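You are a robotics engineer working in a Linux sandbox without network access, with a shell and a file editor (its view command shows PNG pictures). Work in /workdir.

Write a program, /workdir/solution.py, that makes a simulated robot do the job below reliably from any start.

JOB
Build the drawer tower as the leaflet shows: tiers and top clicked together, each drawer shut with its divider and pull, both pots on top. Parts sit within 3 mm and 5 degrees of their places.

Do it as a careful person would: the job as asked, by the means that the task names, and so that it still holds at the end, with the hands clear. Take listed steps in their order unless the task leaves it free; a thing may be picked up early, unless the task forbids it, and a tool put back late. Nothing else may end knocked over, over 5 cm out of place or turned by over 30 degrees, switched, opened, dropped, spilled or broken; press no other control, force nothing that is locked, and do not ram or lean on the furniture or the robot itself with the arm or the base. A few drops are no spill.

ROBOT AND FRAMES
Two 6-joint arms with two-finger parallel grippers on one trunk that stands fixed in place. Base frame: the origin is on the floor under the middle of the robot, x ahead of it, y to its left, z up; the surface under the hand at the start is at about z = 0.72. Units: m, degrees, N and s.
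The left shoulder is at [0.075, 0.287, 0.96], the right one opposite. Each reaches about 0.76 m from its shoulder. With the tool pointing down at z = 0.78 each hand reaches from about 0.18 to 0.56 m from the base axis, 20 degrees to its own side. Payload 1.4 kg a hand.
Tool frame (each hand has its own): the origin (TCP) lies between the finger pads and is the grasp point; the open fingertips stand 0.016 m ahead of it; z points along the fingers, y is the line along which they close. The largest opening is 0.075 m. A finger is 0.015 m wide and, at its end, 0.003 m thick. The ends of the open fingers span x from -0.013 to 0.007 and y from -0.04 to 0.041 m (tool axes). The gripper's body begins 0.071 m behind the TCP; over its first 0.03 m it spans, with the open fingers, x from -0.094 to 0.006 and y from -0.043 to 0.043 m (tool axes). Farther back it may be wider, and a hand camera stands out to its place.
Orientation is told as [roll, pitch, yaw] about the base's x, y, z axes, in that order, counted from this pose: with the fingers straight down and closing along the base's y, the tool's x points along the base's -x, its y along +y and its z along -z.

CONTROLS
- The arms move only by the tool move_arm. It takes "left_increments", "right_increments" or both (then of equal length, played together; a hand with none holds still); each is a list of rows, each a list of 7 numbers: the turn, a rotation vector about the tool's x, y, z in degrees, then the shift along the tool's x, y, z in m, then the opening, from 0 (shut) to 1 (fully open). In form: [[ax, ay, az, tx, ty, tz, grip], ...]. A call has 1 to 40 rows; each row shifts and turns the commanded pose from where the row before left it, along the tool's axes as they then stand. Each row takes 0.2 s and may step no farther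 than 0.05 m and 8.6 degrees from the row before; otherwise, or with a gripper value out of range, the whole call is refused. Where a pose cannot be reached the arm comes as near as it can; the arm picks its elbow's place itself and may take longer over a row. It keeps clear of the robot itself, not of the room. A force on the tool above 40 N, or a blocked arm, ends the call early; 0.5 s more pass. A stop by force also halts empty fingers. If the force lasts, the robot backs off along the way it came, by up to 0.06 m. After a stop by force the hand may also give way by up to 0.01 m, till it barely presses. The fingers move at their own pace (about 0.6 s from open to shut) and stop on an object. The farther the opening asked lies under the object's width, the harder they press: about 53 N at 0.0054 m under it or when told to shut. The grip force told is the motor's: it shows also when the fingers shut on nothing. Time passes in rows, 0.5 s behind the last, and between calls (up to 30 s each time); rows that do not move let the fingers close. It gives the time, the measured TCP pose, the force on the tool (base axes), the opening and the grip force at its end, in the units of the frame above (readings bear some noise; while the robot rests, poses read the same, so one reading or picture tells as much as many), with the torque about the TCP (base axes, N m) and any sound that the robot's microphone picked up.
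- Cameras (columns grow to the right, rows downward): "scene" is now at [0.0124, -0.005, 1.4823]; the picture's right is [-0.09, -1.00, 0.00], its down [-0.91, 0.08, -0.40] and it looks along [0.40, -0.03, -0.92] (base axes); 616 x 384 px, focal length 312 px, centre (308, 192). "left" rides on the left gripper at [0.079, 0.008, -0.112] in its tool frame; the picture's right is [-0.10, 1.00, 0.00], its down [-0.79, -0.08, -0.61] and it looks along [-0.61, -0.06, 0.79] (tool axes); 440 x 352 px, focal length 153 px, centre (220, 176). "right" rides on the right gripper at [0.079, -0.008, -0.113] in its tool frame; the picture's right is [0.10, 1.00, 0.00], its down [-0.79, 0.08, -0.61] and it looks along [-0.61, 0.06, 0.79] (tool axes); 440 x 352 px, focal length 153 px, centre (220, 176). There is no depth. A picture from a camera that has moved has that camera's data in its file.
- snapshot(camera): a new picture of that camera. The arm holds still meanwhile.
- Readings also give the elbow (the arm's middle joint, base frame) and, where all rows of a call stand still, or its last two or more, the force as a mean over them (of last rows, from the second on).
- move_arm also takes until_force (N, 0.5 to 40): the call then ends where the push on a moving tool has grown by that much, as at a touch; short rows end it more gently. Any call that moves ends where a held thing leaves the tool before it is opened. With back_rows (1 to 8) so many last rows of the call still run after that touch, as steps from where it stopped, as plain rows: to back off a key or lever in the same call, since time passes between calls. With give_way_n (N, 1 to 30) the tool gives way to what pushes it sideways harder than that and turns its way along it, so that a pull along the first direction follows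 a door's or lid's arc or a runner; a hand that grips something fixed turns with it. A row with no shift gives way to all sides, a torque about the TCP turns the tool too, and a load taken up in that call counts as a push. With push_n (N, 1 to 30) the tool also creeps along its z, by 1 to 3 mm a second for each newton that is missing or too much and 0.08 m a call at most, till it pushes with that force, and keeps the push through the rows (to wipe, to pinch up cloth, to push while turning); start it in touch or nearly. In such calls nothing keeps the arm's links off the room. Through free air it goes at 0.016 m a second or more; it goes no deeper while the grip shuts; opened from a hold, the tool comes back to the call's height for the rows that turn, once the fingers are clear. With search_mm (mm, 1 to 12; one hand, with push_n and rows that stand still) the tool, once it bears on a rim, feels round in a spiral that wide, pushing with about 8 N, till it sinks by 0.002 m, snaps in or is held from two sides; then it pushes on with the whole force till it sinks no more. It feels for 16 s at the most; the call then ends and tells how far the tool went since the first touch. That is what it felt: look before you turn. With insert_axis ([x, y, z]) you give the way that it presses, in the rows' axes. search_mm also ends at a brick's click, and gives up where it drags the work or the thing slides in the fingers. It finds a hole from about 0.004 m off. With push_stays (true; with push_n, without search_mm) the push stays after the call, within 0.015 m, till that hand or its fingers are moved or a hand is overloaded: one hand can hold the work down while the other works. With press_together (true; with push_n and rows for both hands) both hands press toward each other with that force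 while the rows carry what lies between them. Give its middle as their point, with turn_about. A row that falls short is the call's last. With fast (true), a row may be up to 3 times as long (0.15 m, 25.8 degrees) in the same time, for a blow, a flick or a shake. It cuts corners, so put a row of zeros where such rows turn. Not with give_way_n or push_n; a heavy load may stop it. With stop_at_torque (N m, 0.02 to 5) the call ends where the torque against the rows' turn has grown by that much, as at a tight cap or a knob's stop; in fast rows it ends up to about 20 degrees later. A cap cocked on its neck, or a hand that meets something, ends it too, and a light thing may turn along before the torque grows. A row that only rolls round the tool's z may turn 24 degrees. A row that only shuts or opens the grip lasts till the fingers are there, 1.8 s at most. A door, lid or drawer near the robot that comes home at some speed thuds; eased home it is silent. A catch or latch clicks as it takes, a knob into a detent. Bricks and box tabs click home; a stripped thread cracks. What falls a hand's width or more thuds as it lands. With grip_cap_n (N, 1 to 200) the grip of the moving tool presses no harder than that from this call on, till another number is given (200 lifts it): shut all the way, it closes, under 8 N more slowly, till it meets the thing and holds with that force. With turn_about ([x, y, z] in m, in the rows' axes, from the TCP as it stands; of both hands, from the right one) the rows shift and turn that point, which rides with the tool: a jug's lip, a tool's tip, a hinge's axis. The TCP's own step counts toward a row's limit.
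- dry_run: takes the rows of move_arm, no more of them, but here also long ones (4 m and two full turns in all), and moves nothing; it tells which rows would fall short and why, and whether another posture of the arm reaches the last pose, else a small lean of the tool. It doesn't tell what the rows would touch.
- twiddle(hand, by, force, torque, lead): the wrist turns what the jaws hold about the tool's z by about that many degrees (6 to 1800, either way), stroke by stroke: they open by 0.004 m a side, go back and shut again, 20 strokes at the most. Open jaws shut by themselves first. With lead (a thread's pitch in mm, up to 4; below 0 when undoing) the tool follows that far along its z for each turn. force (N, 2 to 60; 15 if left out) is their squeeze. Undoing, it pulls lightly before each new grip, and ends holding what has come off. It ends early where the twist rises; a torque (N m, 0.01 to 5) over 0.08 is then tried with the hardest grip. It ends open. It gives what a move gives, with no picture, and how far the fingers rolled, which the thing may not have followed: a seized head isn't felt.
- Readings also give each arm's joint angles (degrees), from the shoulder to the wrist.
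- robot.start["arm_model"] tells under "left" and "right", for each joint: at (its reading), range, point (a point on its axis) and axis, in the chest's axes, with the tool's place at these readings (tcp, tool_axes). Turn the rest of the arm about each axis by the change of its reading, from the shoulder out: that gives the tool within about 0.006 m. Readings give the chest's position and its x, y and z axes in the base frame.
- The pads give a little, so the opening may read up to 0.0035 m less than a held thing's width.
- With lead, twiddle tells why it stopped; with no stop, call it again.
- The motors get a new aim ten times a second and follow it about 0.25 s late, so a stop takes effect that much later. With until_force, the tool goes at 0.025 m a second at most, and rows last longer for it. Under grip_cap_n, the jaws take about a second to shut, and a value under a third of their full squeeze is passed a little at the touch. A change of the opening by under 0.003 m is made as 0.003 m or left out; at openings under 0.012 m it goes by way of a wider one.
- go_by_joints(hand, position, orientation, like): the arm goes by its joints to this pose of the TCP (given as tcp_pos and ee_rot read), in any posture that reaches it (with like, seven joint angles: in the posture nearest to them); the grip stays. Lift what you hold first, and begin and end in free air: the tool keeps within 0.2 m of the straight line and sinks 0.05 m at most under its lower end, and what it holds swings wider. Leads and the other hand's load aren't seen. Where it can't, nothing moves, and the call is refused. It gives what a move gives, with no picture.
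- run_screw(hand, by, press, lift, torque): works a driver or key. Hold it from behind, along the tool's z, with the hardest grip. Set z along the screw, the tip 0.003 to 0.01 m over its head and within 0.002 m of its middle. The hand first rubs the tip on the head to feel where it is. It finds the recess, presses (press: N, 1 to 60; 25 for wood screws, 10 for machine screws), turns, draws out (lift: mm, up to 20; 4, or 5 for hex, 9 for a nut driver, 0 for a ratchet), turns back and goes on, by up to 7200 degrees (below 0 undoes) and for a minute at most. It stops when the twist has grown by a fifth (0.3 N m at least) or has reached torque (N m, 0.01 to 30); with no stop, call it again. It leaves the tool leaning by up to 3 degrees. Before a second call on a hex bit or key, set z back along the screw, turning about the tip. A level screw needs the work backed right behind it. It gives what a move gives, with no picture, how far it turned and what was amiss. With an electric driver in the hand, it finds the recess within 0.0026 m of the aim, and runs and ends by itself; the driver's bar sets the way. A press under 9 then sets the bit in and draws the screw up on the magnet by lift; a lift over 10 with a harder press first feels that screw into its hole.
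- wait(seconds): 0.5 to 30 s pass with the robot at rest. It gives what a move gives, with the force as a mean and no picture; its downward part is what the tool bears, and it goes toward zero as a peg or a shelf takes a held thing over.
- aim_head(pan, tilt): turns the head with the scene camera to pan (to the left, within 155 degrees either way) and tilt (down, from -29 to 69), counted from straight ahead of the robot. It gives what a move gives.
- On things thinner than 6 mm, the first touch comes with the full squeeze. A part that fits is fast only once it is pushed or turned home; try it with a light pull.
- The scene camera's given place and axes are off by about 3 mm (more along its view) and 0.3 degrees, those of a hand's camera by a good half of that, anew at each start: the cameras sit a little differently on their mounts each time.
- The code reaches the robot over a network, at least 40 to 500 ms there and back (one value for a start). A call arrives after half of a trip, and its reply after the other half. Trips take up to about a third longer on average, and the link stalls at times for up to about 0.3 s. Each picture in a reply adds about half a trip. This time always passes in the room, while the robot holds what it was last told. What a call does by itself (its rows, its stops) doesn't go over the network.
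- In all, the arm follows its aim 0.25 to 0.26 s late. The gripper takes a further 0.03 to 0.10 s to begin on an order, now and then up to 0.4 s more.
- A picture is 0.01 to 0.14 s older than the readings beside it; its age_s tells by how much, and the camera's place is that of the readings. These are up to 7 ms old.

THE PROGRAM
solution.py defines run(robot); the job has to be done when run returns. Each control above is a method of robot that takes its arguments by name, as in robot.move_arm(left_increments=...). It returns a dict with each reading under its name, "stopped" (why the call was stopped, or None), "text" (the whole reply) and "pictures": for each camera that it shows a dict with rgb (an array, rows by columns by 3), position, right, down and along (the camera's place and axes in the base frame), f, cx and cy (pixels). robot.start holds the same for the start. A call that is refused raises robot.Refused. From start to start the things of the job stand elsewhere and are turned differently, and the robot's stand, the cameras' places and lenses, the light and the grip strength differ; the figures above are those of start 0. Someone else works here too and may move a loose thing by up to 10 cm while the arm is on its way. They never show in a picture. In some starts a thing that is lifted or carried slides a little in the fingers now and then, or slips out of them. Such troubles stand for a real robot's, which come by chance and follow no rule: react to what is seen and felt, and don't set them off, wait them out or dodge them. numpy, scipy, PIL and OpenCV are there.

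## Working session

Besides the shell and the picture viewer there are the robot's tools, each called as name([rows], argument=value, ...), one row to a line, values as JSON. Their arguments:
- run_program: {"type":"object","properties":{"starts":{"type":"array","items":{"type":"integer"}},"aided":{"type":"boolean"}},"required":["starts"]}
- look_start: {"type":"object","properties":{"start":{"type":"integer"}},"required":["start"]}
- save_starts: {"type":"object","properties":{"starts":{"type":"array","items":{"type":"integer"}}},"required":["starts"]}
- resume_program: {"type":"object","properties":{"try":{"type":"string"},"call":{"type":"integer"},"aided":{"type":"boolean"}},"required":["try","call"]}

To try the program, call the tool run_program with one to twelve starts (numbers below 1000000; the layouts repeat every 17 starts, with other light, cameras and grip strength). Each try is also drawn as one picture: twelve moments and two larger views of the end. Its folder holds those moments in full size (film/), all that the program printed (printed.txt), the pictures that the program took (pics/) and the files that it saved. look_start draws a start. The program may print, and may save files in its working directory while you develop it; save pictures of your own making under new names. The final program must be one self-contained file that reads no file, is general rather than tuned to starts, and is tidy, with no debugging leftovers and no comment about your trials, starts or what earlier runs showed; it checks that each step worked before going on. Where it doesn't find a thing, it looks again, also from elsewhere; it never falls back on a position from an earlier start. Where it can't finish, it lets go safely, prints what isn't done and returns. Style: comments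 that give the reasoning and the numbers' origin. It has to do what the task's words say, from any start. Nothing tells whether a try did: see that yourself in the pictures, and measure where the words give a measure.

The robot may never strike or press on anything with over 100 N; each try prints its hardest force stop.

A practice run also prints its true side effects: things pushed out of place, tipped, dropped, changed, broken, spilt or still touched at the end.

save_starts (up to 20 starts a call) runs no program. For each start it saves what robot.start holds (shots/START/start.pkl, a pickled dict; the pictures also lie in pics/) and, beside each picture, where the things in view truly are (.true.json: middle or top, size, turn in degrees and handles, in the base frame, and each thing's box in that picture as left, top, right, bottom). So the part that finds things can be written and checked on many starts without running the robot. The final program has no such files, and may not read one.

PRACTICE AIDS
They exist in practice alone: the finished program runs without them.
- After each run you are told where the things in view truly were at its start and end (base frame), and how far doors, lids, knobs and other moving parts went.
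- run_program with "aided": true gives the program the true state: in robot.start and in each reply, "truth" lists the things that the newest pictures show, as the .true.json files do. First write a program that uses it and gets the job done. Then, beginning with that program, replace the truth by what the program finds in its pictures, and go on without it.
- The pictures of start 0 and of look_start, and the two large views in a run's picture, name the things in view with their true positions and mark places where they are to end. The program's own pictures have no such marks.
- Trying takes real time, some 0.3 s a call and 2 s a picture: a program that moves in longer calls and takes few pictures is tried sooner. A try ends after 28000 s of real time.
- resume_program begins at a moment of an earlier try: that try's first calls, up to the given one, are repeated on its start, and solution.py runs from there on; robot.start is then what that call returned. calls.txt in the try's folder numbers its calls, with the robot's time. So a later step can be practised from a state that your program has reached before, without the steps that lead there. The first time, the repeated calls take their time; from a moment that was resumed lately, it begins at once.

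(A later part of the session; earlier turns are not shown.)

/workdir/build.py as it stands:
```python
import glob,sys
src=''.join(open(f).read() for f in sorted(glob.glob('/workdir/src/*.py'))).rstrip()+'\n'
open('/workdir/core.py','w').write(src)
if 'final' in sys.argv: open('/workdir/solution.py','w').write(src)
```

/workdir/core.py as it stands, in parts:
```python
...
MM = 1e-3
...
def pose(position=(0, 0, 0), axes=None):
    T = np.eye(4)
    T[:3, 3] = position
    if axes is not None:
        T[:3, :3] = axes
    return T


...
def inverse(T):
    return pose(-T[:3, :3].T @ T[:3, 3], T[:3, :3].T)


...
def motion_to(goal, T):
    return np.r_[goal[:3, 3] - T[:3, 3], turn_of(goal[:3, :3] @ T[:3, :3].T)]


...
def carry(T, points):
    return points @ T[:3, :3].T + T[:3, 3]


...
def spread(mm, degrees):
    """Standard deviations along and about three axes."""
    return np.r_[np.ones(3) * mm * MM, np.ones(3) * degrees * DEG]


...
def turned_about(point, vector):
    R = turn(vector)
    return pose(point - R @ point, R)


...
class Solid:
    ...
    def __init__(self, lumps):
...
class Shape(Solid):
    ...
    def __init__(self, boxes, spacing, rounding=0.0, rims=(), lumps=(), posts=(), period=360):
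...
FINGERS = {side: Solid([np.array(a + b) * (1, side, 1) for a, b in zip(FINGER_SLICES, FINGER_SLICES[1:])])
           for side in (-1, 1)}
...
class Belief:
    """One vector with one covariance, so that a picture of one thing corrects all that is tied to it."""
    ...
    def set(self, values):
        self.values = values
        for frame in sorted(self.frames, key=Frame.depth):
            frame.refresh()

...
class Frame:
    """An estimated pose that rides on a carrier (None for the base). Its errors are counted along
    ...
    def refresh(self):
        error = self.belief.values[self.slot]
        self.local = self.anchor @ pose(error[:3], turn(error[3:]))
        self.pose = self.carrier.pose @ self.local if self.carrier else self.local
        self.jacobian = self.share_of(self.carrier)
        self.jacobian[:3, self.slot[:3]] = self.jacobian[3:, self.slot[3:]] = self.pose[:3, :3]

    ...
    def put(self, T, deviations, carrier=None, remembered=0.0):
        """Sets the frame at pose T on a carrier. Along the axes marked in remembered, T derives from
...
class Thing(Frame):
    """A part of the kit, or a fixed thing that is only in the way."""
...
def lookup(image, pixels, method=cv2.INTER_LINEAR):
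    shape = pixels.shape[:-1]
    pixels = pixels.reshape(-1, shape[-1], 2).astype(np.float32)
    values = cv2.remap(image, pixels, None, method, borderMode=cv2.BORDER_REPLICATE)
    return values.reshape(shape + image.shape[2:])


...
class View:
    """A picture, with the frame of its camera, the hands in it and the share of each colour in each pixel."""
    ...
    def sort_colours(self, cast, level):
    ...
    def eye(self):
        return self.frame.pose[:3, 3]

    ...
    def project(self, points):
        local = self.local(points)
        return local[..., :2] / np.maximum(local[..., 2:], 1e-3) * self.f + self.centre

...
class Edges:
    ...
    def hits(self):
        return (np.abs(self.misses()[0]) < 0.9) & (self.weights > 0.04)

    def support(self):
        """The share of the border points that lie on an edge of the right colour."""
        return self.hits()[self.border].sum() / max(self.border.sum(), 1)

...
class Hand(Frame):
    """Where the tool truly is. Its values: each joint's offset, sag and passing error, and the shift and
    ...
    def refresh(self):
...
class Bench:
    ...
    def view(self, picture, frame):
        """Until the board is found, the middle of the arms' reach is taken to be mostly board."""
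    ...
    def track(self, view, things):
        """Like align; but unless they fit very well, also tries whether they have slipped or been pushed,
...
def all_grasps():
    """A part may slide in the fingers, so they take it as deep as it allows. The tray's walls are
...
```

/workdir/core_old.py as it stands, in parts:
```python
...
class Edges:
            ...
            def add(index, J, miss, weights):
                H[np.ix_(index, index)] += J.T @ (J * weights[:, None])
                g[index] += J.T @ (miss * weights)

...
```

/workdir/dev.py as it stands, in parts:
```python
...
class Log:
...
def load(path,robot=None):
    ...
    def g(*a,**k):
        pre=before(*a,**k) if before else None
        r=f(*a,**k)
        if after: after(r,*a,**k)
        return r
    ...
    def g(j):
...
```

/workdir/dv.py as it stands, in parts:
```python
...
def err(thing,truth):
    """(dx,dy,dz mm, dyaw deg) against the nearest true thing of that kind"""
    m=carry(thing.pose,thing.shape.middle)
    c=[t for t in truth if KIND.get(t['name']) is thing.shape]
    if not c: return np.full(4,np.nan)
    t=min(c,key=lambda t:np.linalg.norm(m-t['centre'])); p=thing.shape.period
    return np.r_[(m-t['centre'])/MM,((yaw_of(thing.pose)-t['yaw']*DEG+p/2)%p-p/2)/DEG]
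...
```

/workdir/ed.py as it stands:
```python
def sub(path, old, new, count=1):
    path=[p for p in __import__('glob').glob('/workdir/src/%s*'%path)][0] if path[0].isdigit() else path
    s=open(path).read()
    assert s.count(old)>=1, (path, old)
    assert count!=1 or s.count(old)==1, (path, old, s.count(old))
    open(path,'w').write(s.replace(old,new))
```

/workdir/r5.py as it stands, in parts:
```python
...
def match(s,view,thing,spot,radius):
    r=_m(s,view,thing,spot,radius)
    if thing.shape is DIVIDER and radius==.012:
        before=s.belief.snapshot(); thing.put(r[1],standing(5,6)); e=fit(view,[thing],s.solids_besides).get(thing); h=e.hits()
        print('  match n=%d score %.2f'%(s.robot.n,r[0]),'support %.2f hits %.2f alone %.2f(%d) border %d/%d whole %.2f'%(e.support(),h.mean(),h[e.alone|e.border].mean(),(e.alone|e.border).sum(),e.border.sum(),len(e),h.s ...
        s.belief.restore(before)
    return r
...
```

View /workdir/v/a.png

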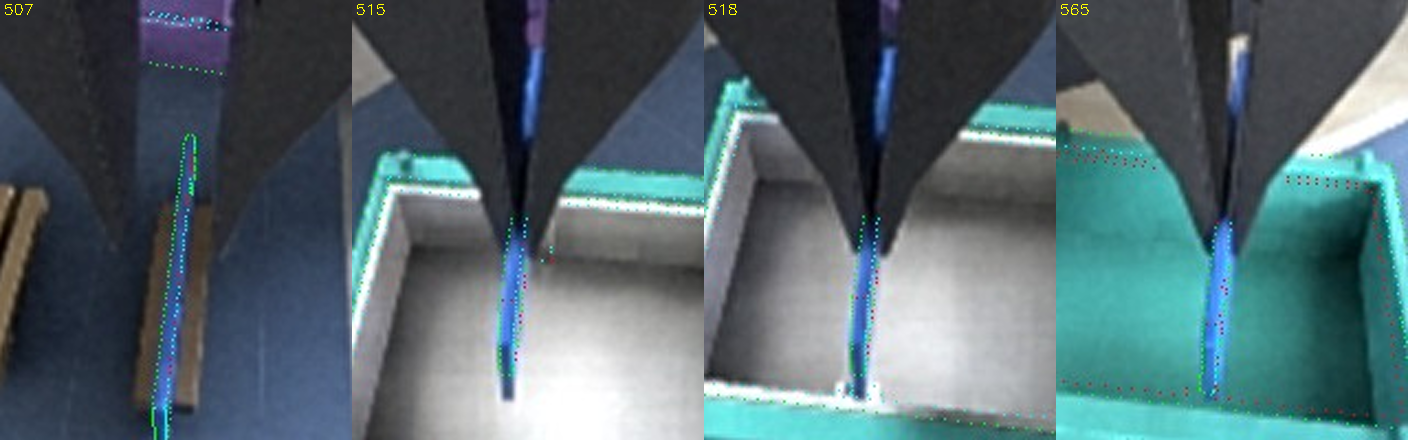

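```bash
cd /workdir; sed -n 150,334p src/30_vision.py
```

```text
            if hasattr(self, name):
                setattr(self, name, getattr(self, name)[keep])

    def drawn(self, T):
        """Where the points fall in the picture, the edges' normals there, and px per m along them."""
        pixels = self.view.project(carry(T, self.points))
        along = self.view.project(carry(T, self.points + 1e-4 * self.tangents)) - pixels
        return pixels, unit(along)[:, ::-1] * (1, -1), np.linalg.norm(along, axis=1) / 1e-4

    def scores(self, T, shifts):
        """How well the picture bears out pose T with each of many shifts, from 0 to about 1."""
        if len(self) < 4:
            return np.zeros(len(shifts))
        pixels = self.view.project(carry(T, self.points)[:, None] + shifts)
        normals = self.drawn(T)[1][:, None]
        slope = sum(lookup(s, pixels) * normals[..., k, None] for k, s in enumerate(self.view.slopes))
        strength = np.minimum(np.linalg.norm(slope, axis=2) / 8, 1)
        within = lookup(self.own, pixels - 1.5 * normals)
        contrast = (within - lookup(self.own, pixels + 1.5 * normals))[self.border].sum(0) / max(self.border.sum(), 10)
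        return 0.6 * contrast + 0.5 * (strength * within).mean(0)

    def measure(self, reach):
        """Finds each point's edge within reach, as the steepest step in colour."""
        pixels, self.normals, _ = self.drawn(self.thing.pose)
        offsets = np.arange(-reach - 0.75, reach + 0.76, 0.25)
        across = self.normals * self.slack[:, None]
        line = pixels[:, None] + offsets[:, None] * across[:, None]
        along = (self.normals[:, ::-1] * (-1, 1))[:, None]
        profile = sum(lookup(self.view.rgb, line + k * along, cv2.INTER_CUBIC) for k in (-1, 0, 1)) / 3
        steep = np.linalg.norm(profile[:, 4:] - profile[:, :-4], axis=2)
        offsets, line = offsets[3:-3], line[:, 3:-3]
        before, peak, after = steep[:, :-2], steep[:, 1:-1], steep[:, 2:]
        step = 1.5 * self.normals[:, None]
        within, without = lookup(self.own, line - step), lookup(self.own, line + step)
        fitting = np.where(self.border[:, None], within * (1.25 - without), np.maximum(within, without)) + 0.02
        merit = (peak > before) * (peak >= after) * np.minimum(peak, 30) * fitting
        merit *= np.exp(-1.2 * (offsets / reach) ** 2)
        best = np.arange(len(pixels)), merit.argmax(1)
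        a, b, c = before[best], peak[best], after[best]
        offset = offsets[best[1]] + 0.125 * (a - c) / np.minimum(a - 2 * b + c, -1e-6)
        self.found = pixels + offset[:, None] * across
        self.weights = (merit[best] > 0) * np.clip((b - 5) / 15, 0, 1) * np.minimum(2 * fitting[best], 1)
        # A thin wall's edges could be taken for each other, so wide searches use the borders alone.
        self.weights *= np.where(self.border, 1, 0.4 if reach < 2 else 0.03) * np.where(self.alone, 1, 0.4)

    def misses(self):
        """The points' misses, and their change with a motion of the thing against the camera."""
        view, T = self.view, self.thing.pose
        world = carry(T, self.points)
        local, normals = view.local(world), self.normals / self.slack[:, None]
        pull = np.c_[normals, -(normals * local[:, :2]).sum(1) / local[:, 2]] * view.f / local[:, 2:]
        pull = pull @ view.frame.pose[:3, :3].T
        return ((view.project(world) - self.found) * normals).sum(1), np.c_[pull, np.cross(world - T[:3, 3], pull)]

    def hits(self):
        return (np.abs(self.misses()[0]) < 0.9) & (self.weights > 0.04)

    def support(self):
        """The share of the border points that lie on an edge of the right colour."""
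        return self.hits()[self.border].sum() / max(self.border.sum(), 1)

    def inner_support(self):
        """The same for all points but those on a thin wall's inner edges, which blur into each other."""
        chosen = self.border | self.alone
        return self.hits()[chosen].sum() / max(chosen.sum(), 1)

    def evidence(self):
        """For comparing poses: points on an edge count for a pose, the others against it."""
        return (self.hits() * (1.5 - np.abs(self.misses()[0])) - 0.5).sum()


def search(view, things, others, pivot, radius, turns, reluctance=0.0):
    """Tries the things together at a grid of shifts in the pivot's xy plane and at turns about its z;
    the farthest lose the reluctance from their score. Returns the best score and its transform."""
    pitch = 1.5 * view.pixel_size(pivot[:3, 3])
    axis = np.arange(-int(radius / pitch), int(radius / pitch) + 1) * pitch
    shifts = np.array([(x, y, 0) for x in axis for y in axis if np.hypot(x, y) <= radius]) @ pivot[:3, :3].T
    results, drawn_at = [], np.inf
    for angle in turns:
        spin = turned_about(pivot[:3, 3], angle * pivot[:3, 2])
        poses = [spin @ thing.pose for thing in things]
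        if abs(angle - drawn_at) > 9 * DEG:
            solids = [(thing.shape, T, thing.colour) for thing, T in zip(things, poses)]
            sets = [Edges(view, thing, poses[i], solids[:i] + solids[i + 1:] + others, 300)
                    for i, thing in enumerate(things)]
            drawn_at = angle
        scores = sum(edges.scores(T, shifts) * len(edges) for edges, T in zip(sets, poses))
        scores = scores / max(1, sum(map(len, sets)))
        scores = scores - reluctance * ((shifts ** 2).sum(1) / radius ** 2 + (angle / max(*turns, DEG)) ** 2)
        results.append((scores.max(), pose(shifts[scores.argmax()]) @ spin))
    return max(results, key=first_of)


class Patch:
    """Where a view shows a colour, and where that says little: behind the solids, before one of the
    same colour, and before whatever lies beyond the board."""

    def __init__(self, view, colour, solids, off_board):
        rows, columns = view.rgb.shape[:2]
        pixels = np.dstack(np.meshgrid(np.arange(0, columns, 2), np.arange(0, rows, 2))).reshape(-1, 2)
        depth, owner, _ = view.first_hits(pixels, solids)
        vague = np.where(owner < 0, off_board(view.on_level(pixels, BOARD_TOP)) > 0,
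                         np.array([other == colour for _, _, other in solids] + [False])[owner])
        self.view, self.known = view, np.c_[np.minimum(depth, 9), vague].reshape(-1, (columns + 1) // 2, 2).astype(np.float32)
        self.gap = cv2.distanceTransform((view.share[colour] < 0.5).astype(np.uint8), cv2.DIST_L2, 5)

    def misfit(self, points):
        """For each row of points: how badly they keep within the patch, and how little of it they fill."""
        pixels, reach = self.view.project(points), np.linalg.norm(points - self.view.eye, axis=-1)
        known = lookup(self.known, pixels / 2, cv2.INTER_NEAREST)
        hidden = (reach > known[..., 0] + 2 * MM) | ~self.view.inside(pixels, 0)
        size = reach / self.view.f
        outside = np.where(hidden, 0.4, np.log1p(lookup(self.gap, pixels) * size / (2 * MM)) + 0.3 * known[..., 1])
        shown = ~hidden[..., None]
        middle = (pixels * shown).sum(1, keepdims=True) / (shown.sum(1, keepdims=True) + 1e-6)
        offsets = (pixels - middle) * size[..., None] * shown
        extent = offsets.swapaxes(1, 2) @ offsets / points.shape[1] + (2 * MM) ** 2 * np.eye(2)
        return outside.mean(1) - 0.2 * np.log(np.linalg.det(extent))


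def tumble(patches, shape, middles):
    """Turns the shape any way at each of these places, and jiggles each try, ever more gently, into
    the patches. Returns the best poses that are unlike each other."""
    random, count = np.random.default_rng(0), len(middles)
    points = random.permutation(shape.outline)[:80] - shape.middle
    turns, costs = Rotation.random(count, random).as_matrix(), np.full(count, np.inf)
    starts, middles = middles, middles.copy()
    for size in np.geomspace(0.5, 0.02, 70):
        new_turns = Rotation.from_rotvec(random.normal(0, size, (count, 3)) * random.random((count, 1))).as_matrix() @ turns
        new_middles = middles + random.normal(0, size * (shape.radius / 2 + 0.015), (count, 3)) * random.random((count, 1))
        world = points @ new_turns.swapaxes(1, 2) + new_middles[:, None]
        new_costs = sum(patch.misfit(world) for patch in patches) + np.maximum(TABLE_TOP - world[..., 2].min(1), 0) / 0.01
        better = (new_costs < costs) & (np.linalg.norm(new_middles - starts, axis=1) < 0.7 * shape.radius + 0.015)
        turns[better], middles[better], costs[better] = new_turns[better], new_middles[better], new_costs[better]
    poses = []
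    for i in np.argsort(costs):
        T = pose(middles[i] - turns[i] @ shape.middle, turns[i])
        if len(poses) < 24 and not any(alongside(T, nearest_alike(shape, other, T), 0.4 * shape.radius / MM, 20)
                                       for other in poses):
            poses.append(T)
    return poses


def fit(views, things, solids_besides, reach, guesses=None):
    """Updates the belief so that the things' drawn edges lie on the seen ones, sought within a reach (px)
    that shrinks. A guess is a transform that a search found for a thing; it only sets where the fit
    starts. Returns the Edges of each thing in each view."""
    belief = views[0].frame.belief
    prior, covariance = belief.values, belief.covariance
    reaches = [px for px in (6, 4, 3, 2, 1.5, 1) if px <= reach]

    def update(terms):
        H, g = np.zeros_like(covariance), np.zeros_like(prior)
        for view, thing, stiffness, slope in terms:
            rows = thing.against(view.frame)
            H += rows.T @ stiffness @ rows
            g += rows.T @ slope
        system = np.eye(len(prior)) + covariance @ H
        belief.set(prior + np.linalg.solve(system, covariance @ (H @ (belief.values - prior) - g)))
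        return system

    if guesses:
        stiffness = np.diag(spread(1, 1) ** -2)
        update([(views[0], thing, stiffness, -stiffness @ motion_to(guess @ thing.pose, thing.pose))
                for thing, guess in guesses.items()])
    for stage, reach in enumerate(reaches):
        if stage in (0, len(reaches) - 2):
            sets = [Edges(view, thing, thing.pose, solids_besides([thing])) for view in views for thing in things]
            sets = [edges for edges in sets if len(edges)]
        for edges in sets:
            edges.measure(reach)
        for softness in (0.6, 0.3, 0.25):
            terms = []
            for edges in sets:
                miss, rows = edges.misses()
                weighted = rows.T * edges.weights / (1 + (miss / (softness * reach)) ** 2) / EDGE_NOISE ** 2
                depth = np.r_[edges.thing.pose[:3, 3] - edges.view.eye, 0, 0, 0] * SIZE_NOISE / edges.thing.shape.radius
                damping = np.linalg.inv(np.eye(6) + weighted @ rows @ (np.diag(SHAPE_NOISE ** 2) + np.outer(depth, depth)))
                terms.append((edges.view, edges.thing, damping @ weighted @ rows, damping @ weighted @ miss))
            system = update(terms)
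    posterior = np.linalg.solve(system, covariance)
    belief.covariance = (posterior + posterior.T) / 2
    return sets
```

```bash
cd /workdir; sed -n 1,150p src/30_vision.py; cat rp.py | head -40
```

```text
# ---------------------------------------------------------------------------------------------
# Vision: the edges of the known shapes are laid over the edges in the pictures.
# ---------------------------------------------------------------------------------------------

# Each colour as (ln red/green, ln blue/green), which shading leaves alone.
COLOURS = {'board': (-0.21, 0.23), 'purple': (0.13, 0.51), 'pink': (0.51, 0.28), 'teal': (-0.75, -0.04),
           'yellow': (0.14, -1.02), 'blue': (-0.62, 0.56), 'orange': (0.66, -0.88), 'green': (-1.05, -0.96),
           'grey': (-0.02, 0.00), 'wood': (0.20, -0.38)}
EDGE_NOISE = 0.5  # px; several times the grain's effect, as neighbouring points share their errors
EDGE_SLACK = 0.45 * MM  # how far a true edge may lie from the drawn one; it counts from close by
SHAPE_NOISE = spread(0.15, 0.1)  # no picture tells a pose better than the shapes are known
SIZE_NOISE = 0.6 * MM  # of a shape's apparent radius, which is all that tells its distance


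def sigmoid(x):
    return 1 / (1 + np.exp(-np.clip(x, -30, 30)))


def lookup(image, pixels, method=cv2.INTER_LINEAR):
    shape = pixels.shape[:-1]
    pixels = pixels.reshape(-1, shape[-1], 2).astype(np.float32)
    values = cv2.remap(image, pixels, None, method, borderMode=cv2.BORDER_REPLICATE)
    return values.reshape(shape + image.shape[2:])


def camera_pose(picture):
    return pose(picture['position'], squared_up(np.array([picture['right'], picture['down'], picture['along']]).T))


class View:
    """A picture, with the frame of its camera, the hands in it and the share of each colour in each pixel."""

    def __init__(self, picture, frame, hands):
        self.rgb, self.frame = np.asarray(picture['rgb'], np.float32), frame
        self.hands = [(solid, inverse(frame.pose) @ T) for solid, T, _ in hands]
        self.f, self.centre = picture['f'], np.array([picture['cx'], picture['cy']]) - 0.5
        self.smooth = cv2.GaussianBlur(self.rgb, (0, 0), 0.7)
        self.slopes = [cv2.Sobel(self.smooth, -1, *order) / 8 for order in ((1, 0), (0, 1))]
        logs = np.log(self.smooth + 4)
        self.chroma = np.dstack([logs[..., 0] - logs[..., 1], logs[..., 2] - logs[..., 1]])

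    def light_on(self, board_pixels):
        """The colour cast and the exposure, from pixels of which most show the board; None if too few do."""
        columns, rows = board_pixels.astype(int).T
        casts, levels, cast = self.chroma[rows, columns] - COLOURS['board'], self.smooth[rows, columns, 1], 0
        for width in (0.22, 0.12, 0.08):
            near = np.linalg.norm(casts - cast, axis=1) < width
            if near.sum() < 25:
                return None
            cast = np.median(casts[near], 0).astype(np.float32)
        return cast, np.median(levels[near])

    def sort_colours(self, cast, level):
        chroma = self.chroma - cast
        # Gloss bleaches a colour, so it may lie anywhere on a stretch of its line from grey.
        odds = {}
        for name, colour in COLOURS.items():
            colour = np.float32(colour)
            least, most = (1, 1) if name in ('grey', 'wood') else (0.8, 1.2) if name == 'board' else (0.65, 2)
            along = np.clip(chroma @ colour / (colour @ colour), least, most)
            miss = ((chroma - along[..., None] * colour) ** 2).sum(2)
            odds[name] = 1 / (miss + 0.004) ** 3
        total = sum(odds.values())
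        self.share = {name: value / total for name, value in odds.items()}
        self.share['grey'] *= sigmoid((self.smooth[..., 1] / level - 0.7) * 12)  # the gripper is grey too, but dark

    @property
    def eye(self):
        return self.frame.pose[:3, 3]

    def local(self, points):
        return (points - self.eye) @ self.frame.pose[:3, :3]

    def project(self, points):
        local = self.local(points)
        return local[..., :2] / np.maximum(local[..., 2:], 1e-3) * self.f + self.centre

    def rays(self, pixels):
        return unit(np.c_[(pixels - self.centre) / self.f, np.ones(len(pixels))]) @ self.frame.pose[:3, :3].T

    def on_level(self, pixels, z):
        rays = self.rays(pixels)
        return self.eye + rays * (z - self.eye[2]) / np.minimum(rays[:, 2:], -1e-3)

    def pixel_size(self, point):
        return np.linalg.norm(point - self.eye) / self.f

    def inside(self, pixels, border=4):
        return ((pixels > border) & (pixels < np.array(self.rgb.shape[1::-1]) - 1 - border)).all(-1)

    def first_hits(self, pixels, solids):
        """Per pixel: the depth, the index among solids (one past them for a hand) and the normal of the nearest surface."""
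        rays, hands = self.rays(pixels), [(solid, self.frame.pose @ T, None) for solid, T in self.hands]
        depth, owner, normal = np.full(len(rays), np.inf), np.full(len(rays), -1), np.zeros((len(rays), 3))
        for index, (solid, T, _) in enumerate(solids + hands):
            offset = carry(T, solid.middle) - self.eye
            near = np.flatnonzero(offset @ offset - (rays @ offset).clip(0) ** 2 < solid.radius ** 2)
            if len(near):
                d, n = solid.hit(carry(inverse(T), self.eye), rays[near] @ T[:3, :3])
                closer = d < depth[near]
                near = near[closer]
                depth[near], owner[near], normal[near] = d[closer], min(index, len(solids)), n[closer] @ T[:3, :3].T
        return depth, owner, normal


class Edges:
    """The edge points that a view should show of a thing at pose T, among other solids."""

    def __init__(self, view, thing, T, others, most=None):
        self.view, self.thing, self.own = view, thing, view.share[thing.colour]
        shape = thing.shape
        chosen = slice(None, None, max(1, len(shape.points) // most) if most else 1)
        first, second, radius = shape.first[chosen], shape.second[chosen], shape.rounding[chosen, None]
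        axis = shape.points[chosen] - radius * (first + second)
        sight = unit(carry(inverse(T), view.eye) - axis)
        a, b = (first * sight).sum(1, keepdims=True), (second * sight).sum(1, keepdims=True)
        # With one face turned away the edge is an outline, which touches the rounding at a tangent;
        # with both in sight it is a crease, seen at the rounding's middle.
        outline = a * b < 0
        outward = unit(np.where(outline, np.abs(b) * first + np.abs(a) * second, first + second))
        self.points, self.tangents, self.outline = axis + radius * outward, np.cross(first, second), outline[:, 0]
        pixels, self.normals, stretch = self.drawn(T)
        side = ((view.project(carry(T, self.points + 1e-4 * outward)) - pixels) * self.normals).sum(1)
        self.tangents[side < 0] *= -1  # so that each normal in the picture points away from the thing
        self.normals[side < 0] *= -1
        local = view.local(carry(T, self.points))
        reach = np.linalg.norm(local, axis=1)
        keep = (np.maximum(a, b)[:, 0] > 0.02) & (self.outline | (radius[:, 0] < 1 * MM))
        keep &= view.inside(pixels) & (local[:, 2] > 0.02) & (stretch * reach / view.f > 0.3)
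        self.slack = np.hypot(1, EDGE_SLACK * view.f / np.maximum(local[:, 2], 0.02))  # the unit of misses, in px
        self.select(keep)
        pixels, reach = pixels[keep], reach[keep]

        solids = [(shape, T, thing.colour)] + others
        probes = pixels[None] + np.array([-2.0, -0.8, 0.8, 2.0, 0.0])[:, None, None] * self.normals
        depth, owner, normal = view.first_hits(probes.reshape(-1, 2), solids)
        depth, owner, normal = depth.reshape(5, -1), owner.reshape(5, -1), normal.reshape(5, -1, 3)
        same = np.array([colour == thing.colour for _, _, colour in solids] + [False])[owner]
        self.border = self.outline & same[1] & ~same[2] & ~same[3]
        self.alone = np.all([(owner[i] == owner[i + 1]) & (np.linalg.norm(normal[i] - normal[i + 1], axis=1) < 0.6)
                             for i in (0, 2)], 0)
        # What stands in front may lie a little elsewhere than believed, so keep off its borders.
        self.select((depth[4] > reach - 2.5 * MM) & ~((owner > 0) & (depth < reach - 3 * MM)).any(0))

    def __len__(self):
        return len(self.points)

    def select(self, keep):
        for name in ('points', 'tangents', 'normals', 'outline', 'slack', 'border', 'alone'):
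            if hasattr(self, name):
"""offline replay of a recorded run: rp.start('38:230','stock') -> job ; calls return the recorded replies"""
from dev import *
import dev
from PIL import Image
class End(Exception): pass
class Refused(Exception): pass
def rundir(a):
    r,_,s=a.partition(':'); return glob.glob('/workdir/runs/%03d_start%s'%(int(r),s or '*'))[0]
def picture(p):
    d=json.load(open(p[:-4]+'.json')); d['rgb']=np.array(Image.open(p).convert('RGB')); return d
class Replay:
    Refused=Refused
    def __init__(s,d,n=0,until=1e9):
        s.calls={c[0]:c for c in pickle.load(open(d+'/calls.pkl','rb'))}; s.n=n; s.until=until
        s.start=pickle.load(open(d+'/start.pkl','rb')) if os.path.exists(d+'/start.pkl') else {}
        pics=[p for p in sorted(glob.glob(d+'/pics/*.png')) if not os.path.basename(p).startswith('000')]
        snaps=[k for k in sorted(s.calls) if s.calls[k][1]=='snapshot']; s.pics=dict(zip(snaps,pics[-len(snaps):]))
    def __getattr__(s,name):
        def call(**kw):
            s.n+=1
            if s.n>s.until or s.n not in s.calls: raise End('end')
            n,nm_,k,r=s.calls[s.n]
            if nm_!=name or (name=='snapshot' and k!=kw): raise End('diverged at %d: %s for %s'%(n,name,nm_))
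            if name=='snapshot': r=dict(r,pictures={kw['camera']:picture(s.pics[n])})
            s.asked=kw; s.recorded=k
            return r
        return call
def start(run,ck,until=1e9):
    d=rundir(run); os.makedirs('/tmp/rp',exist_ok=True); os.chdir('/tmp/rp'); r=Replay(d,0,until)
    if ck is None: return Job(Log(r))
    j=load(d+'/ck_%s.pkl'%ck,r); r.n=j.bench.robot.n; return j
def go(j):
    try: whole(j)
    except End as e: print(e)
if __name__=='__main__': go(start(sys.argv[1],sys.argv[2],int(sys.argv[3]) if len(sys.argv)>3 else 1e9))
```

```bash
cd /workdir; cat > e5.py <<'F'
from dev import *
import sys
m=[x for x in pickle.load(open('/workdir/runs/%s/meta.pkl'%sys.argv[1],'rb')) if x['n']==int(sys.argv[2])][0]
rgb=cv2.imread('/workdir/runs/%s/raw/%04d.png'%(sys.argv[1],m['n']))[:,:,::-1]
v=View(dict(rgb=rgb,f=m['f'],cx=m['centre'][0]+.5,cy=m['centre'][1]+.5),SimpleNamespace(pose=m['cam']),[]); v.sort_colours(*m['light'])
print(m['light'])
T=[t[0] for t in m['things'] if t[2]][0]
for p in [(39,0,z) for z in (34,30,25,20,15,10,5,0,-3,-6)]+[(-39,0,z) for z in (34,30,25,20,15,10,5,0,-3,-6)]:
    px=v.project(carry(T,np.array(p)*MM)); c,r=px.round().astype(int)
    if np.linalg.norm(carry(T,np.array([p[0],0,15])*MM)-v.eye)<np.linalg.norm(carry(T,np.array([-p[0],0,15])*MM)-v.eye):
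        print(p,px.round(1),rgb[r,c],(v.chroma[r,c]-m['light'][0]).round(2),{k:round(float(s[r,c]),2) for k,s in v.share.items() if s[r,c]>.1})
F
python3 e5.py 059_start13 515;  python3 e5.py 048_start8 378
```

```text
(array([-0.007,  0.024], dtype=float32), np.float32(101.51015))
(-39, 0, 34) [224.1 146. ] [ 59  93 158] [-0.37  0.47] {'blue': 0.99}
(-39, 0, 30) [224.2 143.2] [ 52  91 163] [-0.44  0.51] {'blue': 1.0}
(-39, 0, 25) [224.2 139.9] [ 53  90 165] [-0.44  0.53] {'blue': 1.0}
(-39, 0, 20) [224.2 136.8] [ 54  93 168] [-0.47  0.54] {'blue': 1.0}
(-39, 0, 15) [224.3 133.9] [ 52  87 153] [-0.44  0.5 ] {'blue': 1.0}
(-39, 0, 10) [224.3 131.2] [ 36  62 103] [-0.38  0.41] {'blue': 0.99}
(-39, 0, 5) [224.4 128.5] [ 38  62 101] [-0.34  0.37] {'blue': 0.96}
(-39, 0, 0) [224.4 126. ] [40 64 97] [-0.3   0.31] {'board': 0.92}
(-39, 0, -3) [224.4 124.6] [43 63 95] [-0.26  0.3 ] {'board': 1.0}
(-39, 0, -6) [224.4 123.2] [47 62 91] [-0.18  0.26] {'board': 1.0}
(array([ 0.039, -0.012], dtype=float32), np.float32(94.10499))
(-39, 0, 34) [224.  146.4] [ 77 108 170] [-0.33  0.44] {'blue': 0.93}
(-39, 0, 30) [223.9 143.7] [ 66  94 153] [-0.35  0.46] {'blue': 0.96}
(-39, 0, 25) [223.9 140.5] [ 58  90 157] [-0.4   0.51] {'blue': 0.99}
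(-39, 0, 20) [223.8 137.5] [ 52  85 148] [-0.43  0.51] {'blue': 1.0}
(-39, 0, 15) [223.7 134.6] [ 46  73 124] [-0.41  0.48] {'blue': 1.0}
(-39, 0, 10) [223.7 131.9] [39 60 97] [-0.34  0.41] {'blue': 0.97}
(-39, 0, 5) [223.6 129.4] [40 60 96] [-0.32  0.39] {'board': 0.1, 'blue': 0.9}
(-39, 0, 0) [223.6 126.9] [44 64 97] [-0.29  0.34] {'board': 0.87, 'blue': 0.13}
(-39, 0, -3) [223.5 125.5] [50 67 97] [-0.25  0.3 ] {'board': 1.0}
(-39, 0, -6) [223.5 124.2] [66 74 94] [-0.11  0.18] {'board': 0.99}
```

```bash
cd /workdir; sed -n 1,274p src/40_arm.py
```

```text
# ---------------------------------------------------------------------------------------------
# The arms. "Angles" are those of the links, which differ from what the motors read.
# ---------------------------------------------------------------------------------------------

JOINTS = [0, 1, 3, 4, 5, 6]  # of the seven readings, the third belongs to no joint
FINGERS_DOWN = np.diag([-1.0, 1.0, -1.0])
FULL_OPENING = 0.075
# Measured in free air: how far friction keeps each motor behind its aim, the play between motor and
# link to either side (only the unloaded first joint shows it), the trunk's lean, and how far each
# joint gives per metre that the gripper's weight has of leverage on it.
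LAG = np.array([0.16, 0.33, 0.25, 0.2, 0.22, 0.25]) * DEG
PLAY = np.array([0.13, 0, 0, 0, 0, 0]) * DEG
LEAN = np.array([0, -1.1 * DEG, 0])
SAG = np.array([0, 0.7, 1.5, 5, 10, 10]) * DEG
STIFFNESS = np.array([75, 75, 75, 11.5, 11.5, 11.5])  # N m a radian, from pressing on the board
GRIPPER_WEIGHT_AT = np.array([-0.03, 0, -0.11])
UNEXPLAINED = np.array([0.07, 0.04, 0.06, 0.1, 0.1, 0.15]) * DEG  # what that model leaves, anew after a move
# The gripper as the robot sees it when it keeps clear of itself; this and trunk_gaps are fitted to dry_run.
KEPT_OFF = Solid([box(-89, 7, -65, 65, -130, -41), box(-45, 8, -48, 48, -41, 16), box(0, 93, -19, 19, -139, -109)]).skin(0.02)


def trunk_gaps(tools):
    """How far each tool pose is from where the robot stops short of its plate or of an arm's foot."""
    x, y, z = (KEPT_OFF @ tools[:, :3, :3].swapaxes(1, 2) + tools[:, None, :3, 3]).T
    plate = np.max([x - 0.16, np.abs(y) - 0.435, 0.782 - z, z - 0.863], 0)
    foot = np.maximum(np.hypot(x - 0.06, np.abs(y) - 0.3) - 0.062, 0.8 - z)
    return np.minimum(plate, foot).min(0)


class Chain:
    """The arm's kinematics, for many sets of angles at once."""

    def __init__(self, start, side):
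        model = start['arm_model'][side]
        chest = pose(start['chest position'], np.array(start['chest axes']).T)
        self.zero, self.limits = np.radians(model['at'])[JOINTS], np.radians(model['range'])[JOINTS]
        self.points = carry(chest, np.array(model['point'])[JOINTS])
        self.axes = unit(np.array(model['axis'])[JOINTS] @ chest[:3, :3].T)
        self.tool = chest @ pose(model['tcp'], squared_up(np.array(model['tool_axes']).T))
        self.twists = np.array([np.r_[np.c_[skew(axis), np.cross(point, axis)], [np.zeros(4)]]
                                for axis, point in zip(self.axes, self.points)])

    def forward(self, angles):
        """The tool's poses, and their motion with each joint."""
        change = (angles - self.zero)[..., None, None]
        steps = np.eye(4) + np.sin(change) * self.twists + (1 - np.cos(change)) * (self.twists @ self.twists)
        for joint in range(1, 6):
            steps[..., joint, :, :] = steps[..., joint - 1, :, :] @ steps[..., joint, :, :]
        T = steps[..., 5, :, :] @ self.tool
        axes = (steps[..., :3, :3] @ self.axes[:, :, None])[..., 0]
        points = (steps[..., :3, :3] @ self.points[:, :, None])[..., 0] + steps[..., :3, 3]
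        return T, np.concatenate([np.cross(axes, T[..., None, :3, 3] - points), axes], -1).swapaxes(-1, -2)

    def usual_angles(self, goals):
        """A start for solve: elbow up, the wrist straight, turned and rolled toward the goals."""
        wrist = goals[:, :3, 3] - 0.15 * goals[:, :3, 2] - self.points[0]
        home = self.tool[:3, 3] - self.points[0]
        angles = np.tile(np.radians([0, 30, 85, 60, 90, 0]), (len(goals), 1))
        angles[:, 0] = self.zero[0] + self.axes[0, 2] * (np.arctan2(wrist[:, 1], wrist[:, 0]) - np.arctan2(*home[1::-1]))
        T, jacobian = self.forward(angles)
        left = T[:, :3, :3].swapaxes(1, 2) @ goals[:, :3, :3]
        sense = (jacobian[:, 3:, 5] * T[:, :3, 2]).sum(1)
        angles[:, 5] = sense * np.arctan2(left[:, 1, 0] - left[:, 0, 1], left[:, 0, 0] + left[:, 1, 1])
        return angles

    def solve(self, goals, near=None):
        """The angles for each goal, and whether they meet it."""
        angles = self.usual_angles(goals) if near is None else np.ones((len(goals), 1)) * near
        unsolved = np.arange(len(goals))
        for _ in range(16):
            T, jacobian = self.forward(angles[unsolved])
            miss = np.c_[goals[unsolved, :3, 3] - T[:, :3, 3], turn_of(goals[unsolved, :3, :3] @ T[:, :3, :3].swapaxes(1, 2))]
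            across = jacobian.swapaxes(1, 2)
            step = np.linalg.solve(across @ jacobian + 1e-5 * np.eye(6), across @ miss[..., None])[..., 0]
            angles[unsolved] += step / np.maximum(np.abs(step).max(1, keepdims=True) / 0.5, 1)
            unsolved = unsolved[np.abs(miss).max(1) > 3e-5]
            if not len(unsolved):
                break
        angles[:, 5] = wrapped(angles[:, 5])
        return angles, ~np.isin(np.arange(len(goals)), unsolved)


class Hand(Frame):
    """Where the tool truly is. Its values: each joint's offset, sag and passing error, and the shift and
    turn of the arm's foot. The deviations are the spread among such arms, measured with their cameras."""

    def __init__(self, belief, chain, motors):
        deviations = np.r_[np.array([0.3, 1, 1, 3, 3, 3]) * DEG, np.array([0, 1.5, 2.5, 2, 3, 3]) * DEG, UNEXPLAINED,
                           spread((8, 5, 4), (0.4, 0.3, 0.3))]
        super().__init__(belief, np.eye(4), deviations)
        self.chain, self.motors, self.play = chain, motors, np.zeros(6)
        self.barred = []  # tool poses at which the robot stopped short of itself

    def leverage(self, angles):
        T, jacobian = self.chain.forward(angles)
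        arm = (T[..., :3, :3] @ GRIPPER_WEIGHT_AT)[..., None]
        return jacobian[..., 4, :] * arm[..., 0, :] - jacobian[..., 3, :] * arm[..., 1, :] - jacobian[..., 2, :]

    def misreading(self, angles):
        """By how much the links' angles exceed the motors', play aside."""
        offset, sag, passing, _ = self.belief.values[self.slot].reshape(4, 6)
        return offset + passing + (SAG + sag) * self.leverage(angles)

    def refresh(self):
        error, foot = self.belief.values[self.slot[18:]], self.chain.points[0]
        self.foot = pose(error[:3]) @ turned_about(foot, LEAN + error[3:])
        self.angles = self.motors + self.play + self.misreading(self.motors)
        T, jacobian = self.chain.forward(self.angles)
        self.pose = self.foot @ T
        self.jacobian = self.share_of(None)
        self.jacobian[:, self.slot] = np.c_[jacobian, jacobian * self.leverage(self.motors), jacobian, lever(T[:3, 3] - foot)]

    def advance(self, track):
        """Takes note of the motors' angles in the order in which they were passed."""
        travel = 0.0
        for motors in track:
            self.play = np.clip(self.play - (motors - self.motors), -PLAY, PLAY)
            travel += np.abs(motors - self.motors).max()
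            self.motors = motors
        kept, slot = np.exp(-travel / (8 * DEG)), self.slot[12:18]
        self.belief.mix(slot, kept * np.eye(len(self.belief.values))[slot], np.sqrt(1 - kept ** 2) * UNEXPLAINED)
        values = self.belief.values.copy()
        values[slot] *= kept
        self.belief.set(values)

    def unsettle(self):
        self.loosen(np.r_[np.zeros(12), 4 * UNEXPLAINED, np.zeros(6)])

    def poses(self, angles):
        return self.foot @ self.chain.forward(angles)[0]

    def solve(self, goals, near=None):
        """The angles for each goal, and how far the motors then stay inside their ranges (-1 out of reach)."""
        angles, met = self.chain.solve(inverse(self.foot) @ np.asarray(goals), near)
        motors, limits = angles - self.misreading(angles), self.chain.limits
        return angles, np.where(met, np.minimum(motors - limits[:, 0], limits[:, 1] - motors).min(1), -1)

    def trunk_room(self, angles):
        """The gaps to the trunk, up to 5 cm; less near poses where it has proved to be closer."""
        tools, room = self.chain.forward(angles - self.misreading(angles))[0], np.full(len(angles), 0.05)
        near = tools[:, 0, 3] < 0.36
        room[near] = np.minimum(trunk_gaps(tools[near]), 0.05)
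        for T in self.barred:
            apart = distances(tools, T) + 0.08 * np.linalg.norm(tools[:, :3, :3] - T[:3, :3], axis=(1, 2))
            room -= np.clip(trunk_gaps(T[None]) + 4 * MM, 4 * MM, 0.06) * np.clip(2 - apart / 0.04, 0, 1)
        return room


class Arm:
    """Moves one arm through given link angles, making up for friction and play."""

    def __init__(self, robot, belief, side):
        self.robot, self.side, self.reply = robot, side, robot.start
        self.chain = Chain(robot.start, side)
        self.hand = Hand(belief, self.chain, self.read_motors())
        self.mount = inverse(self.read_pose()) @ camera_pose(robot.start['pictures'][side])
        self.camera = Frame(belief, self.mount, spread((1.7, 1.7, 2.2), 0.2), self.hand)
        self.held, self.opening = None, FULL_OPENING
        # The aim is what the motors were last told, heading the way each last went (-1 to 1), and
        # droop what lies between aim and motors besides friction, as from a load.
        self.aim, self.heading, self.droop = self.hand.motors, np.zeros(6), np.zeros(6)
        self.in_step, self.snaps = True, 0
        self.bound_for, self.shunned = None, []  # the angles of its last errand, and of those that came to grief

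    def reading(self, name):
        return self.reply[self.side + '_' + name]

    def read_pose(self):
        R = Rotation.from_euler('xyz', self.reading('ee_rot'), degrees=True).as_matrix()
        return pose(self.reading('tcp_pos'), R @ FINGERS_DOWN)

    def read_motors(self):
        """The pose reads finer than the joint angles do, so these are worked out from it."""
        return self.chain.solve(self.read_pose()[None], np.radians(self.reading('joint angles'))[JOINTS])[0][0]

    def note(self, reply, track=()):
        self.reply = reply
        self.snaps += 'snap' in str(reply.get('heard'))
        self.hand.advance([*track, self.read_motors()])

    def solids(self):
        T, half = self.hand.pose, self.reading('gripper_width') / 2
        return [(PALM, T, None), (STALK, T, None)] + [(FINGERS[s], T @ pose((0, s * half, 0)), None) for s in (-1, 1)]

    def picture(self):
        reply = self.robot.snapshot(camera=self.side)
        picture = reply['pictures'][self.side]
        self.snaps += 'snap' in str(reply.get('heard'))
        tool = camera_pose(picture) @ inverse(self.mount)
        self.hand.advance(self.chain.solve(tool[None], self.hand.motors)[0])
        return picture

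    def aims_for(self, path, pace, extra):
        """The motors' aims for a path, cut into rows (which may turn by 8.6 degrees); also the heading at its end."""
        angles, heading, aims = self.hand.angles, self.heading, [self.aim]
        for target, more in zip(path, extra):
            heading = np.clip(heading + (target - angles) / (0.04 * DEG), -1, 1)
            aim = target - self.hand.misreading(target) + (PLAY + LAG) * heading + self.droop + more
            speeds = np.einsum('kij,j->ki', self.chain.forward(np.linspace(aims[-1], aim, 12))[1], aim - aims[-1])
            shift, turning = np.linalg.norm(speeds.reshape(-1, 2, 3), axis=2).max(0)
            count = int(max(shift / pace, max(turning, np.abs(aim - aims[-1]).max()) / (7.5 * DEG))) + 1
            aims += list(np.linspace(aims[-1], aim, count + 1)[1:])
            angles = target
        return aims[1:], heading

    def increments(self, aims):
        poses = self.chain.forward(np.array([self.aim, *aims]))[0]
        steps = [inverse(a) @ b for a, b in zip(poses, poses[1:])]
        return [np.r_[np.degrees(turn_of(T[:3, :3])), T[:3, 3], self.opening / FULL_OPENING].tolist() for T in steps]

    def follow(self, path, pace=0.04, free=True, extra=None, **options):
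        """Goes through a list of angles, pace metres a row at most. Tells whether all rows ran."""
        aims, heading = self.aims_for(path, pace, np.zeros((len(path), 6)) if extra is None else extra)
        for first in range(0, len(aims), 40):
            part = slice(first, first + 40)
            reply = self.robot.move_arm(**{self.side + '_increments': self.increments(aims[part])}, **options)
            if reply['stopped'] or 'out of reach' in reply['text']:
                self.note(reply)
                if "robot's body" in reply['text']:
                    self.hand.barred.append(self.read_pose())
                self.lose_step()
                return False
            self.note(reply, aims[part][:-2] if free else ())
            self.aim = aims[part][-1]
        self.heading = heading
        if free:
            behind = self.aim - self.hand.motors - LAG * heading - self.droop
            if (np.abs(self.chain.forward(self.aim)[1] @ behind) > spread(25, 5)).any():  # far more than friction explains
                self.lose_step()
                return False
            self.droop += 0.5 * np.clip(behind, -DEG, DEG)
        return True

    def give(self, angles, force, point):
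        """How far the joints give when the tool presses down with a force at a point. Aiming that much
        beyond the contact presses straight, where aiming lower would bend the soft wrist aside."""
        T, jacobian = self.chain.forward(angles)
        push = np.array([0, 0, -force])
        return jacobian.T @ np.r_[push, np.cross(point - (self.hand.foot @ T)[:3, 3], push)] / STIFFNESS

    def lose_step(self):
        """After a stop the commanded pose is known only roughly: about where the arm is."""
        self.aim, self.heading, self.droop, self.in_step = self.hand.motors, np.zeros(6), np.zeros(6), False

    def regain_step(self):
        """In free air: go_by_joints takes an absolute pose, which makes the commanded one known again."""
        if not self.in_step:
            self.aim = self.hand.motors
            T = self.chain.forward(self.aim)[0]
            angles = Rotation.from_matrix(T[:3, :3] @ FINGERS_DOWN).as_euler('xyz', degrees=True)
            with contextlib.suppress(self.robot.Refused):  # as at a joint's limit; it is tried again before the next way
                self.note(self.robot.go_by_joints(hand=self.side, position=T[:3, 3].tolist(), orientation=angles.tolist(),
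                                                  like=self.reading('joint angles')))
                self.in_step = True
            self.heading, self.droop = np.zeros(6), np.zeros(6)

    def line(self, *goals, spacing=0.01):
        """The angles for straight lines through these tool poses; None if out of reach."""
        poses = [self.hand.pose]
        for goal in goals:
            start = poses[-1]
            motion = motion_to(goal, start)
            count = int(max(np.linalg.norm(motion[:3]) / spacing, np.linalg.norm(motion[3:]) / (4 * DEG))) + 1
            poses += [moved(start, motion * (i + 1) / count) for i in range(count)]
        angles, margin = self.hand.solve(poses[1:], self.hand.angles)
        return list(angles) if margin.min() > 0 else None

    def grip(self, opening, **options):
        self.opening = opening
        rows = [[0, 0, 0, 0, 0, 0, opening / FULL_OPENING]]
        self.note(self.robot.move_arm(**{self.side + '_increments': rows}, **options))
        return self.reading('gripper_width')
```

```bash
cd /workdir; cp -r src src_059; cp core.py core_old.py; python3 - <<'F'
from ed import sub
sub('30','''        self.view, self.thing, self.own = view, thing, view.share[thing.colour]
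        shape = thing.shape
''','''        self.view, self.thing, shape = view, thing, thing.shape
''')
sub('30','''        same = np.array([colour == thing.colour for _, _, colour in solids] + [False])[owner]
        self.border = self.outline & same[1] & ~same[2] & ~same[3]
''','''        colours = np.array([str(colour) for _, _, colour in solids] + ['None'])[owner]
        same = colours == thing.colour
        self.border = self.outline & same[1] & ~same[2] & ~same[3]
        self.pale = (thing.colour == 'blue') & ~np.isin(colours[3], ('None', 'wood', 'blue'))
''')
sub('30',"""'slack', 'border', 'alone'):""","""'slack', 'border', 'pale', 'alone'):""")
sub('30','''    def drawn(self, T):''','''    def own(self, pixels):
        """The share of the thing's colour. Before a bright part, a thin strip of blue pales to that of the board."""
        share = lookup(self.view.share[self.thing.colour], pixels)
        return share + self.pale[:, None] * lookup(self.view.share['board'], pixels) if self.pale.any() else share

    def drawn(self, T):''')
sub('30','''        within = lookup(self.own, pixels - 1.5 * normals)
        contrast = (within - lookup(self.own, pixels + 1.5 * normals))''','''        within = self.own(pixels - 1.5 * normals)
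        contrast = (within - self.own(pixels + 1.5 * normals))''')
sub('30','''lookup(self.own, line - step), lookup(self.own, line + step)''','''self.own(line - step), self.own(line + step)''')
F
python3 build.py; grep -n '\.own\b' src/*.py dv.py dev.py
cat > e6.py <<'F'
import sys,pickle,glob,cv2,numpy as np,importlib
from multiprocessing import Pool
from types import SimpleNamespace
import core,core_old
np.set_printoptions(precision=1,suppress=True,linewidth=200)
SC=np.r_[[1e-3]*3,[np.pi/180]*3]
def one(C,d,m,k,err):
    MM=1e-3; B=C.Belief(); b=C.Bench.__new__(C.Bench); b.belief=B
    spec=[(C.TIER,c) for c in ('purple','pink','teal')]+[(C.TRAY,'purple')]+[(C.DRAWER,'grey')]*3+[(C.POT,'green'),(C.CUP,'orange')]+[(C.DIVIDER,'blue')]*3+[(C.PULL,'yellow')]*3
    b.things=[C.Thing(B,'x',s,c) for s,c in spec]; b.fixed=[]
    T=m['things'][k][0]; H,w=min(m['hands'],key=lambda h:np.linalg.norm(h[0][:3,3]-T[:3,3]))
    hand=C.Hand.__new__(C.Hand); C.Frame.__init__(hand,B,H,np.zeros(6)); hand.refresh=lambda:C.Frame.refresh(hand)
    cam=C.Frame(B,C.inverse(H)@m['cam'],C.spread(.2,.05),hand); B.set(B.values)
    for t,(P,f,_) in zip(b.things,m['things']): t.put(P,np.zeros(6)); t.found=f
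    t=b.things[k]; g=min(GR,key=lambda g:np.linalg.norm(C.motion_to(H@C.inverse(g.pose),T)/SC))
    if np.linalg.norm(C.motion_to(H@C.inverse(g.pose),T)/SC)>12: return None
    N=H@C.inverse(g.pose); P=N@C.turned_about(g.pose[:3,3]+.01*g.pose[:3,2],np.array([0,err[2]*np.pi/180,0]))@C.pose((err[0]*MM,0,err[1]*MM))
    t.put(P,C.spread((.9,.7,.9),.7),hand)
    rgb=cv2.imread(d+'/raw/%04d.png'%m['n'])[:,:,::-1]
    hands=[(C.PALM,H,None),(C.STALK,H,None)]+[(C.FINGERS[s],H@C.pose((0,s*w/2,0)),None) for s in (-1,1)]
    v=C.View(dict(rgb=rgb,f=m['f'],cx=m['centre'][0]+.5,cy=m['centre'][1]+.5),cam,hands); v.sort_colours(*m['light'])
    s=b.track(v,[t]); e=(C.motion_to(C.inverse(N)@t.pose,np.eye(4))/SC)[[0,2,4]]
    return np.r_[s[t].support() if s else 0,s[t].hits().mean() if s else 0,e]
GR=core.all_grasps()[core.DIVIDER]
ERRS=[(0,0,0),(4,0,0),(-4,0,0),(0,4,0),(0,0,6),(0,0,-6)]
def job(d):
    out=[]; seen=set()
    for m in pickle.load(open(d+'/meta.pkl','rb')):
        for k in (9,10,11):
            if m['things'][k][2] and k not in seen and np.linalg.norm(m['things'][k][0][:2,3]-m['things'][0][0][:2,3])<.05 and len(m['centre']) and m['f']<250:
                seen.add(k); r=[[one(C,d,m,k,e) for e in ERRS] for C in (core_old,core)]
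                if r[0][0] is not None: out.append((d[-12:],m['n'],np.array(r)))
    return out
if __name__=='__main__':
    ds=[d for d in sorted(glob.glob('/workdir/runs/04[1-9]_start*')+glob.glob('/workdir/runs/05*_start*')) if glob.glob(d+'/meta.pkl') and glob.glob(d+'/raw')]
    R=sum(Pool(4).map(job,ds),[]); pickle.dump(R,open('e6.pkl','wb')); A=np.array([r[2] for r in R]); print(A.shape)
    for i,e in enumerate(ERRS):
        for c in (0,1): a=A[:,c,i]; print(e,'new' if c else 'old','lost',(a[:,0]==0).sum(),'support %.2f hits %.2f'%tuple(a[a[:,0]>0,:2].mean(0)),'rms',np.sqrt((a[:,2:]**2).mean(0)),'big',(np.abs(a[:,2:]/(2.5,3,3.5)).max(1)>1).sum())
    for d,n,a in R:
        if (a[:,0,0]==0).any() or np.abs(a[:,0,2:]).max()>2.5: print(d,n,a[0,0],a[1,0])
F
nproc; time python3 e6.py
```

```text
src/30_vision.py:173:        within = self.own(pixels - 1.5 * normals)
src/30_vision.py:174:        contrast = (within - self.own(pixels + 1.5 * normals))[self.border].sum(0) / max(self.border.sum(), 10)
src/30_vision.py:189:        within, without = self.own(line - step), self.own(line + step)
2
(153, 2, 6, 5)
(0, 0, 0) old lost 2 support 0.95 hits 0.95 rms [0.4 0.2 0.5] big 1
(0, 0, 0) new lost 0 support 0.96 hits 0.97 rms [0.4 0.1 0.1] big 0
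(4, 0, 0) old lost 1 support 0.90 hits 0.91 rms [3.7 0.4 0.6] big 143
(4, 0, 0) new lost 0 support 0.91 hits 0.92 rms [3.7 0.4 0.3] big 148
(-4, 0, 0) old lost 2 support 0.94 hits 0.93 rms [3.4 1.  1.4] big 152
(-4, 0, 0) new lost 1 support 0.95 hits 0.93 rms [3.2 0.9 0.6] big 150
(0, 4, 0) old lost 1 support 0.97 hits 0.95 rms [0.4 3.9 0.4] big 153
(0, 4, 0) new lost 0 support 0.97 hits 0.96 rms [0.5 3.9 0.2] big 153
(0, 0, 6) old lost 11 support 0.94 hits 0.94 rms [2.5 1.2 6.2] big 153
(0, 0, 6) new lost 1 support 0.96 hits 0.95 rms [2.3 0.8 6. ] big 153
(0, 0, -6) old lost 4 support 0.94 hits 0.91 rms [2.5 1.  5.9] big 152
(0, 0, -6) new lost 0 support 0.95 hits 0.93 rms [2.4 0.8 5.9] big 153
041_start236 200 [ 0.  0.  0. -0. -0.] [0.9 0.8 0.1 0.  0. ]
052_start322 267 [ 0.  0.  0.  0. -0.] [ 1.   1.   0.1  0.1 -0. ]
/059_start13 515 [1.  1.  3.  1.3 5.2] [ 0.9  0.9 -0.2 -0.1 -0. ]
real	4m53.580s
user	9m28.575s
sys	0m9.903s
```

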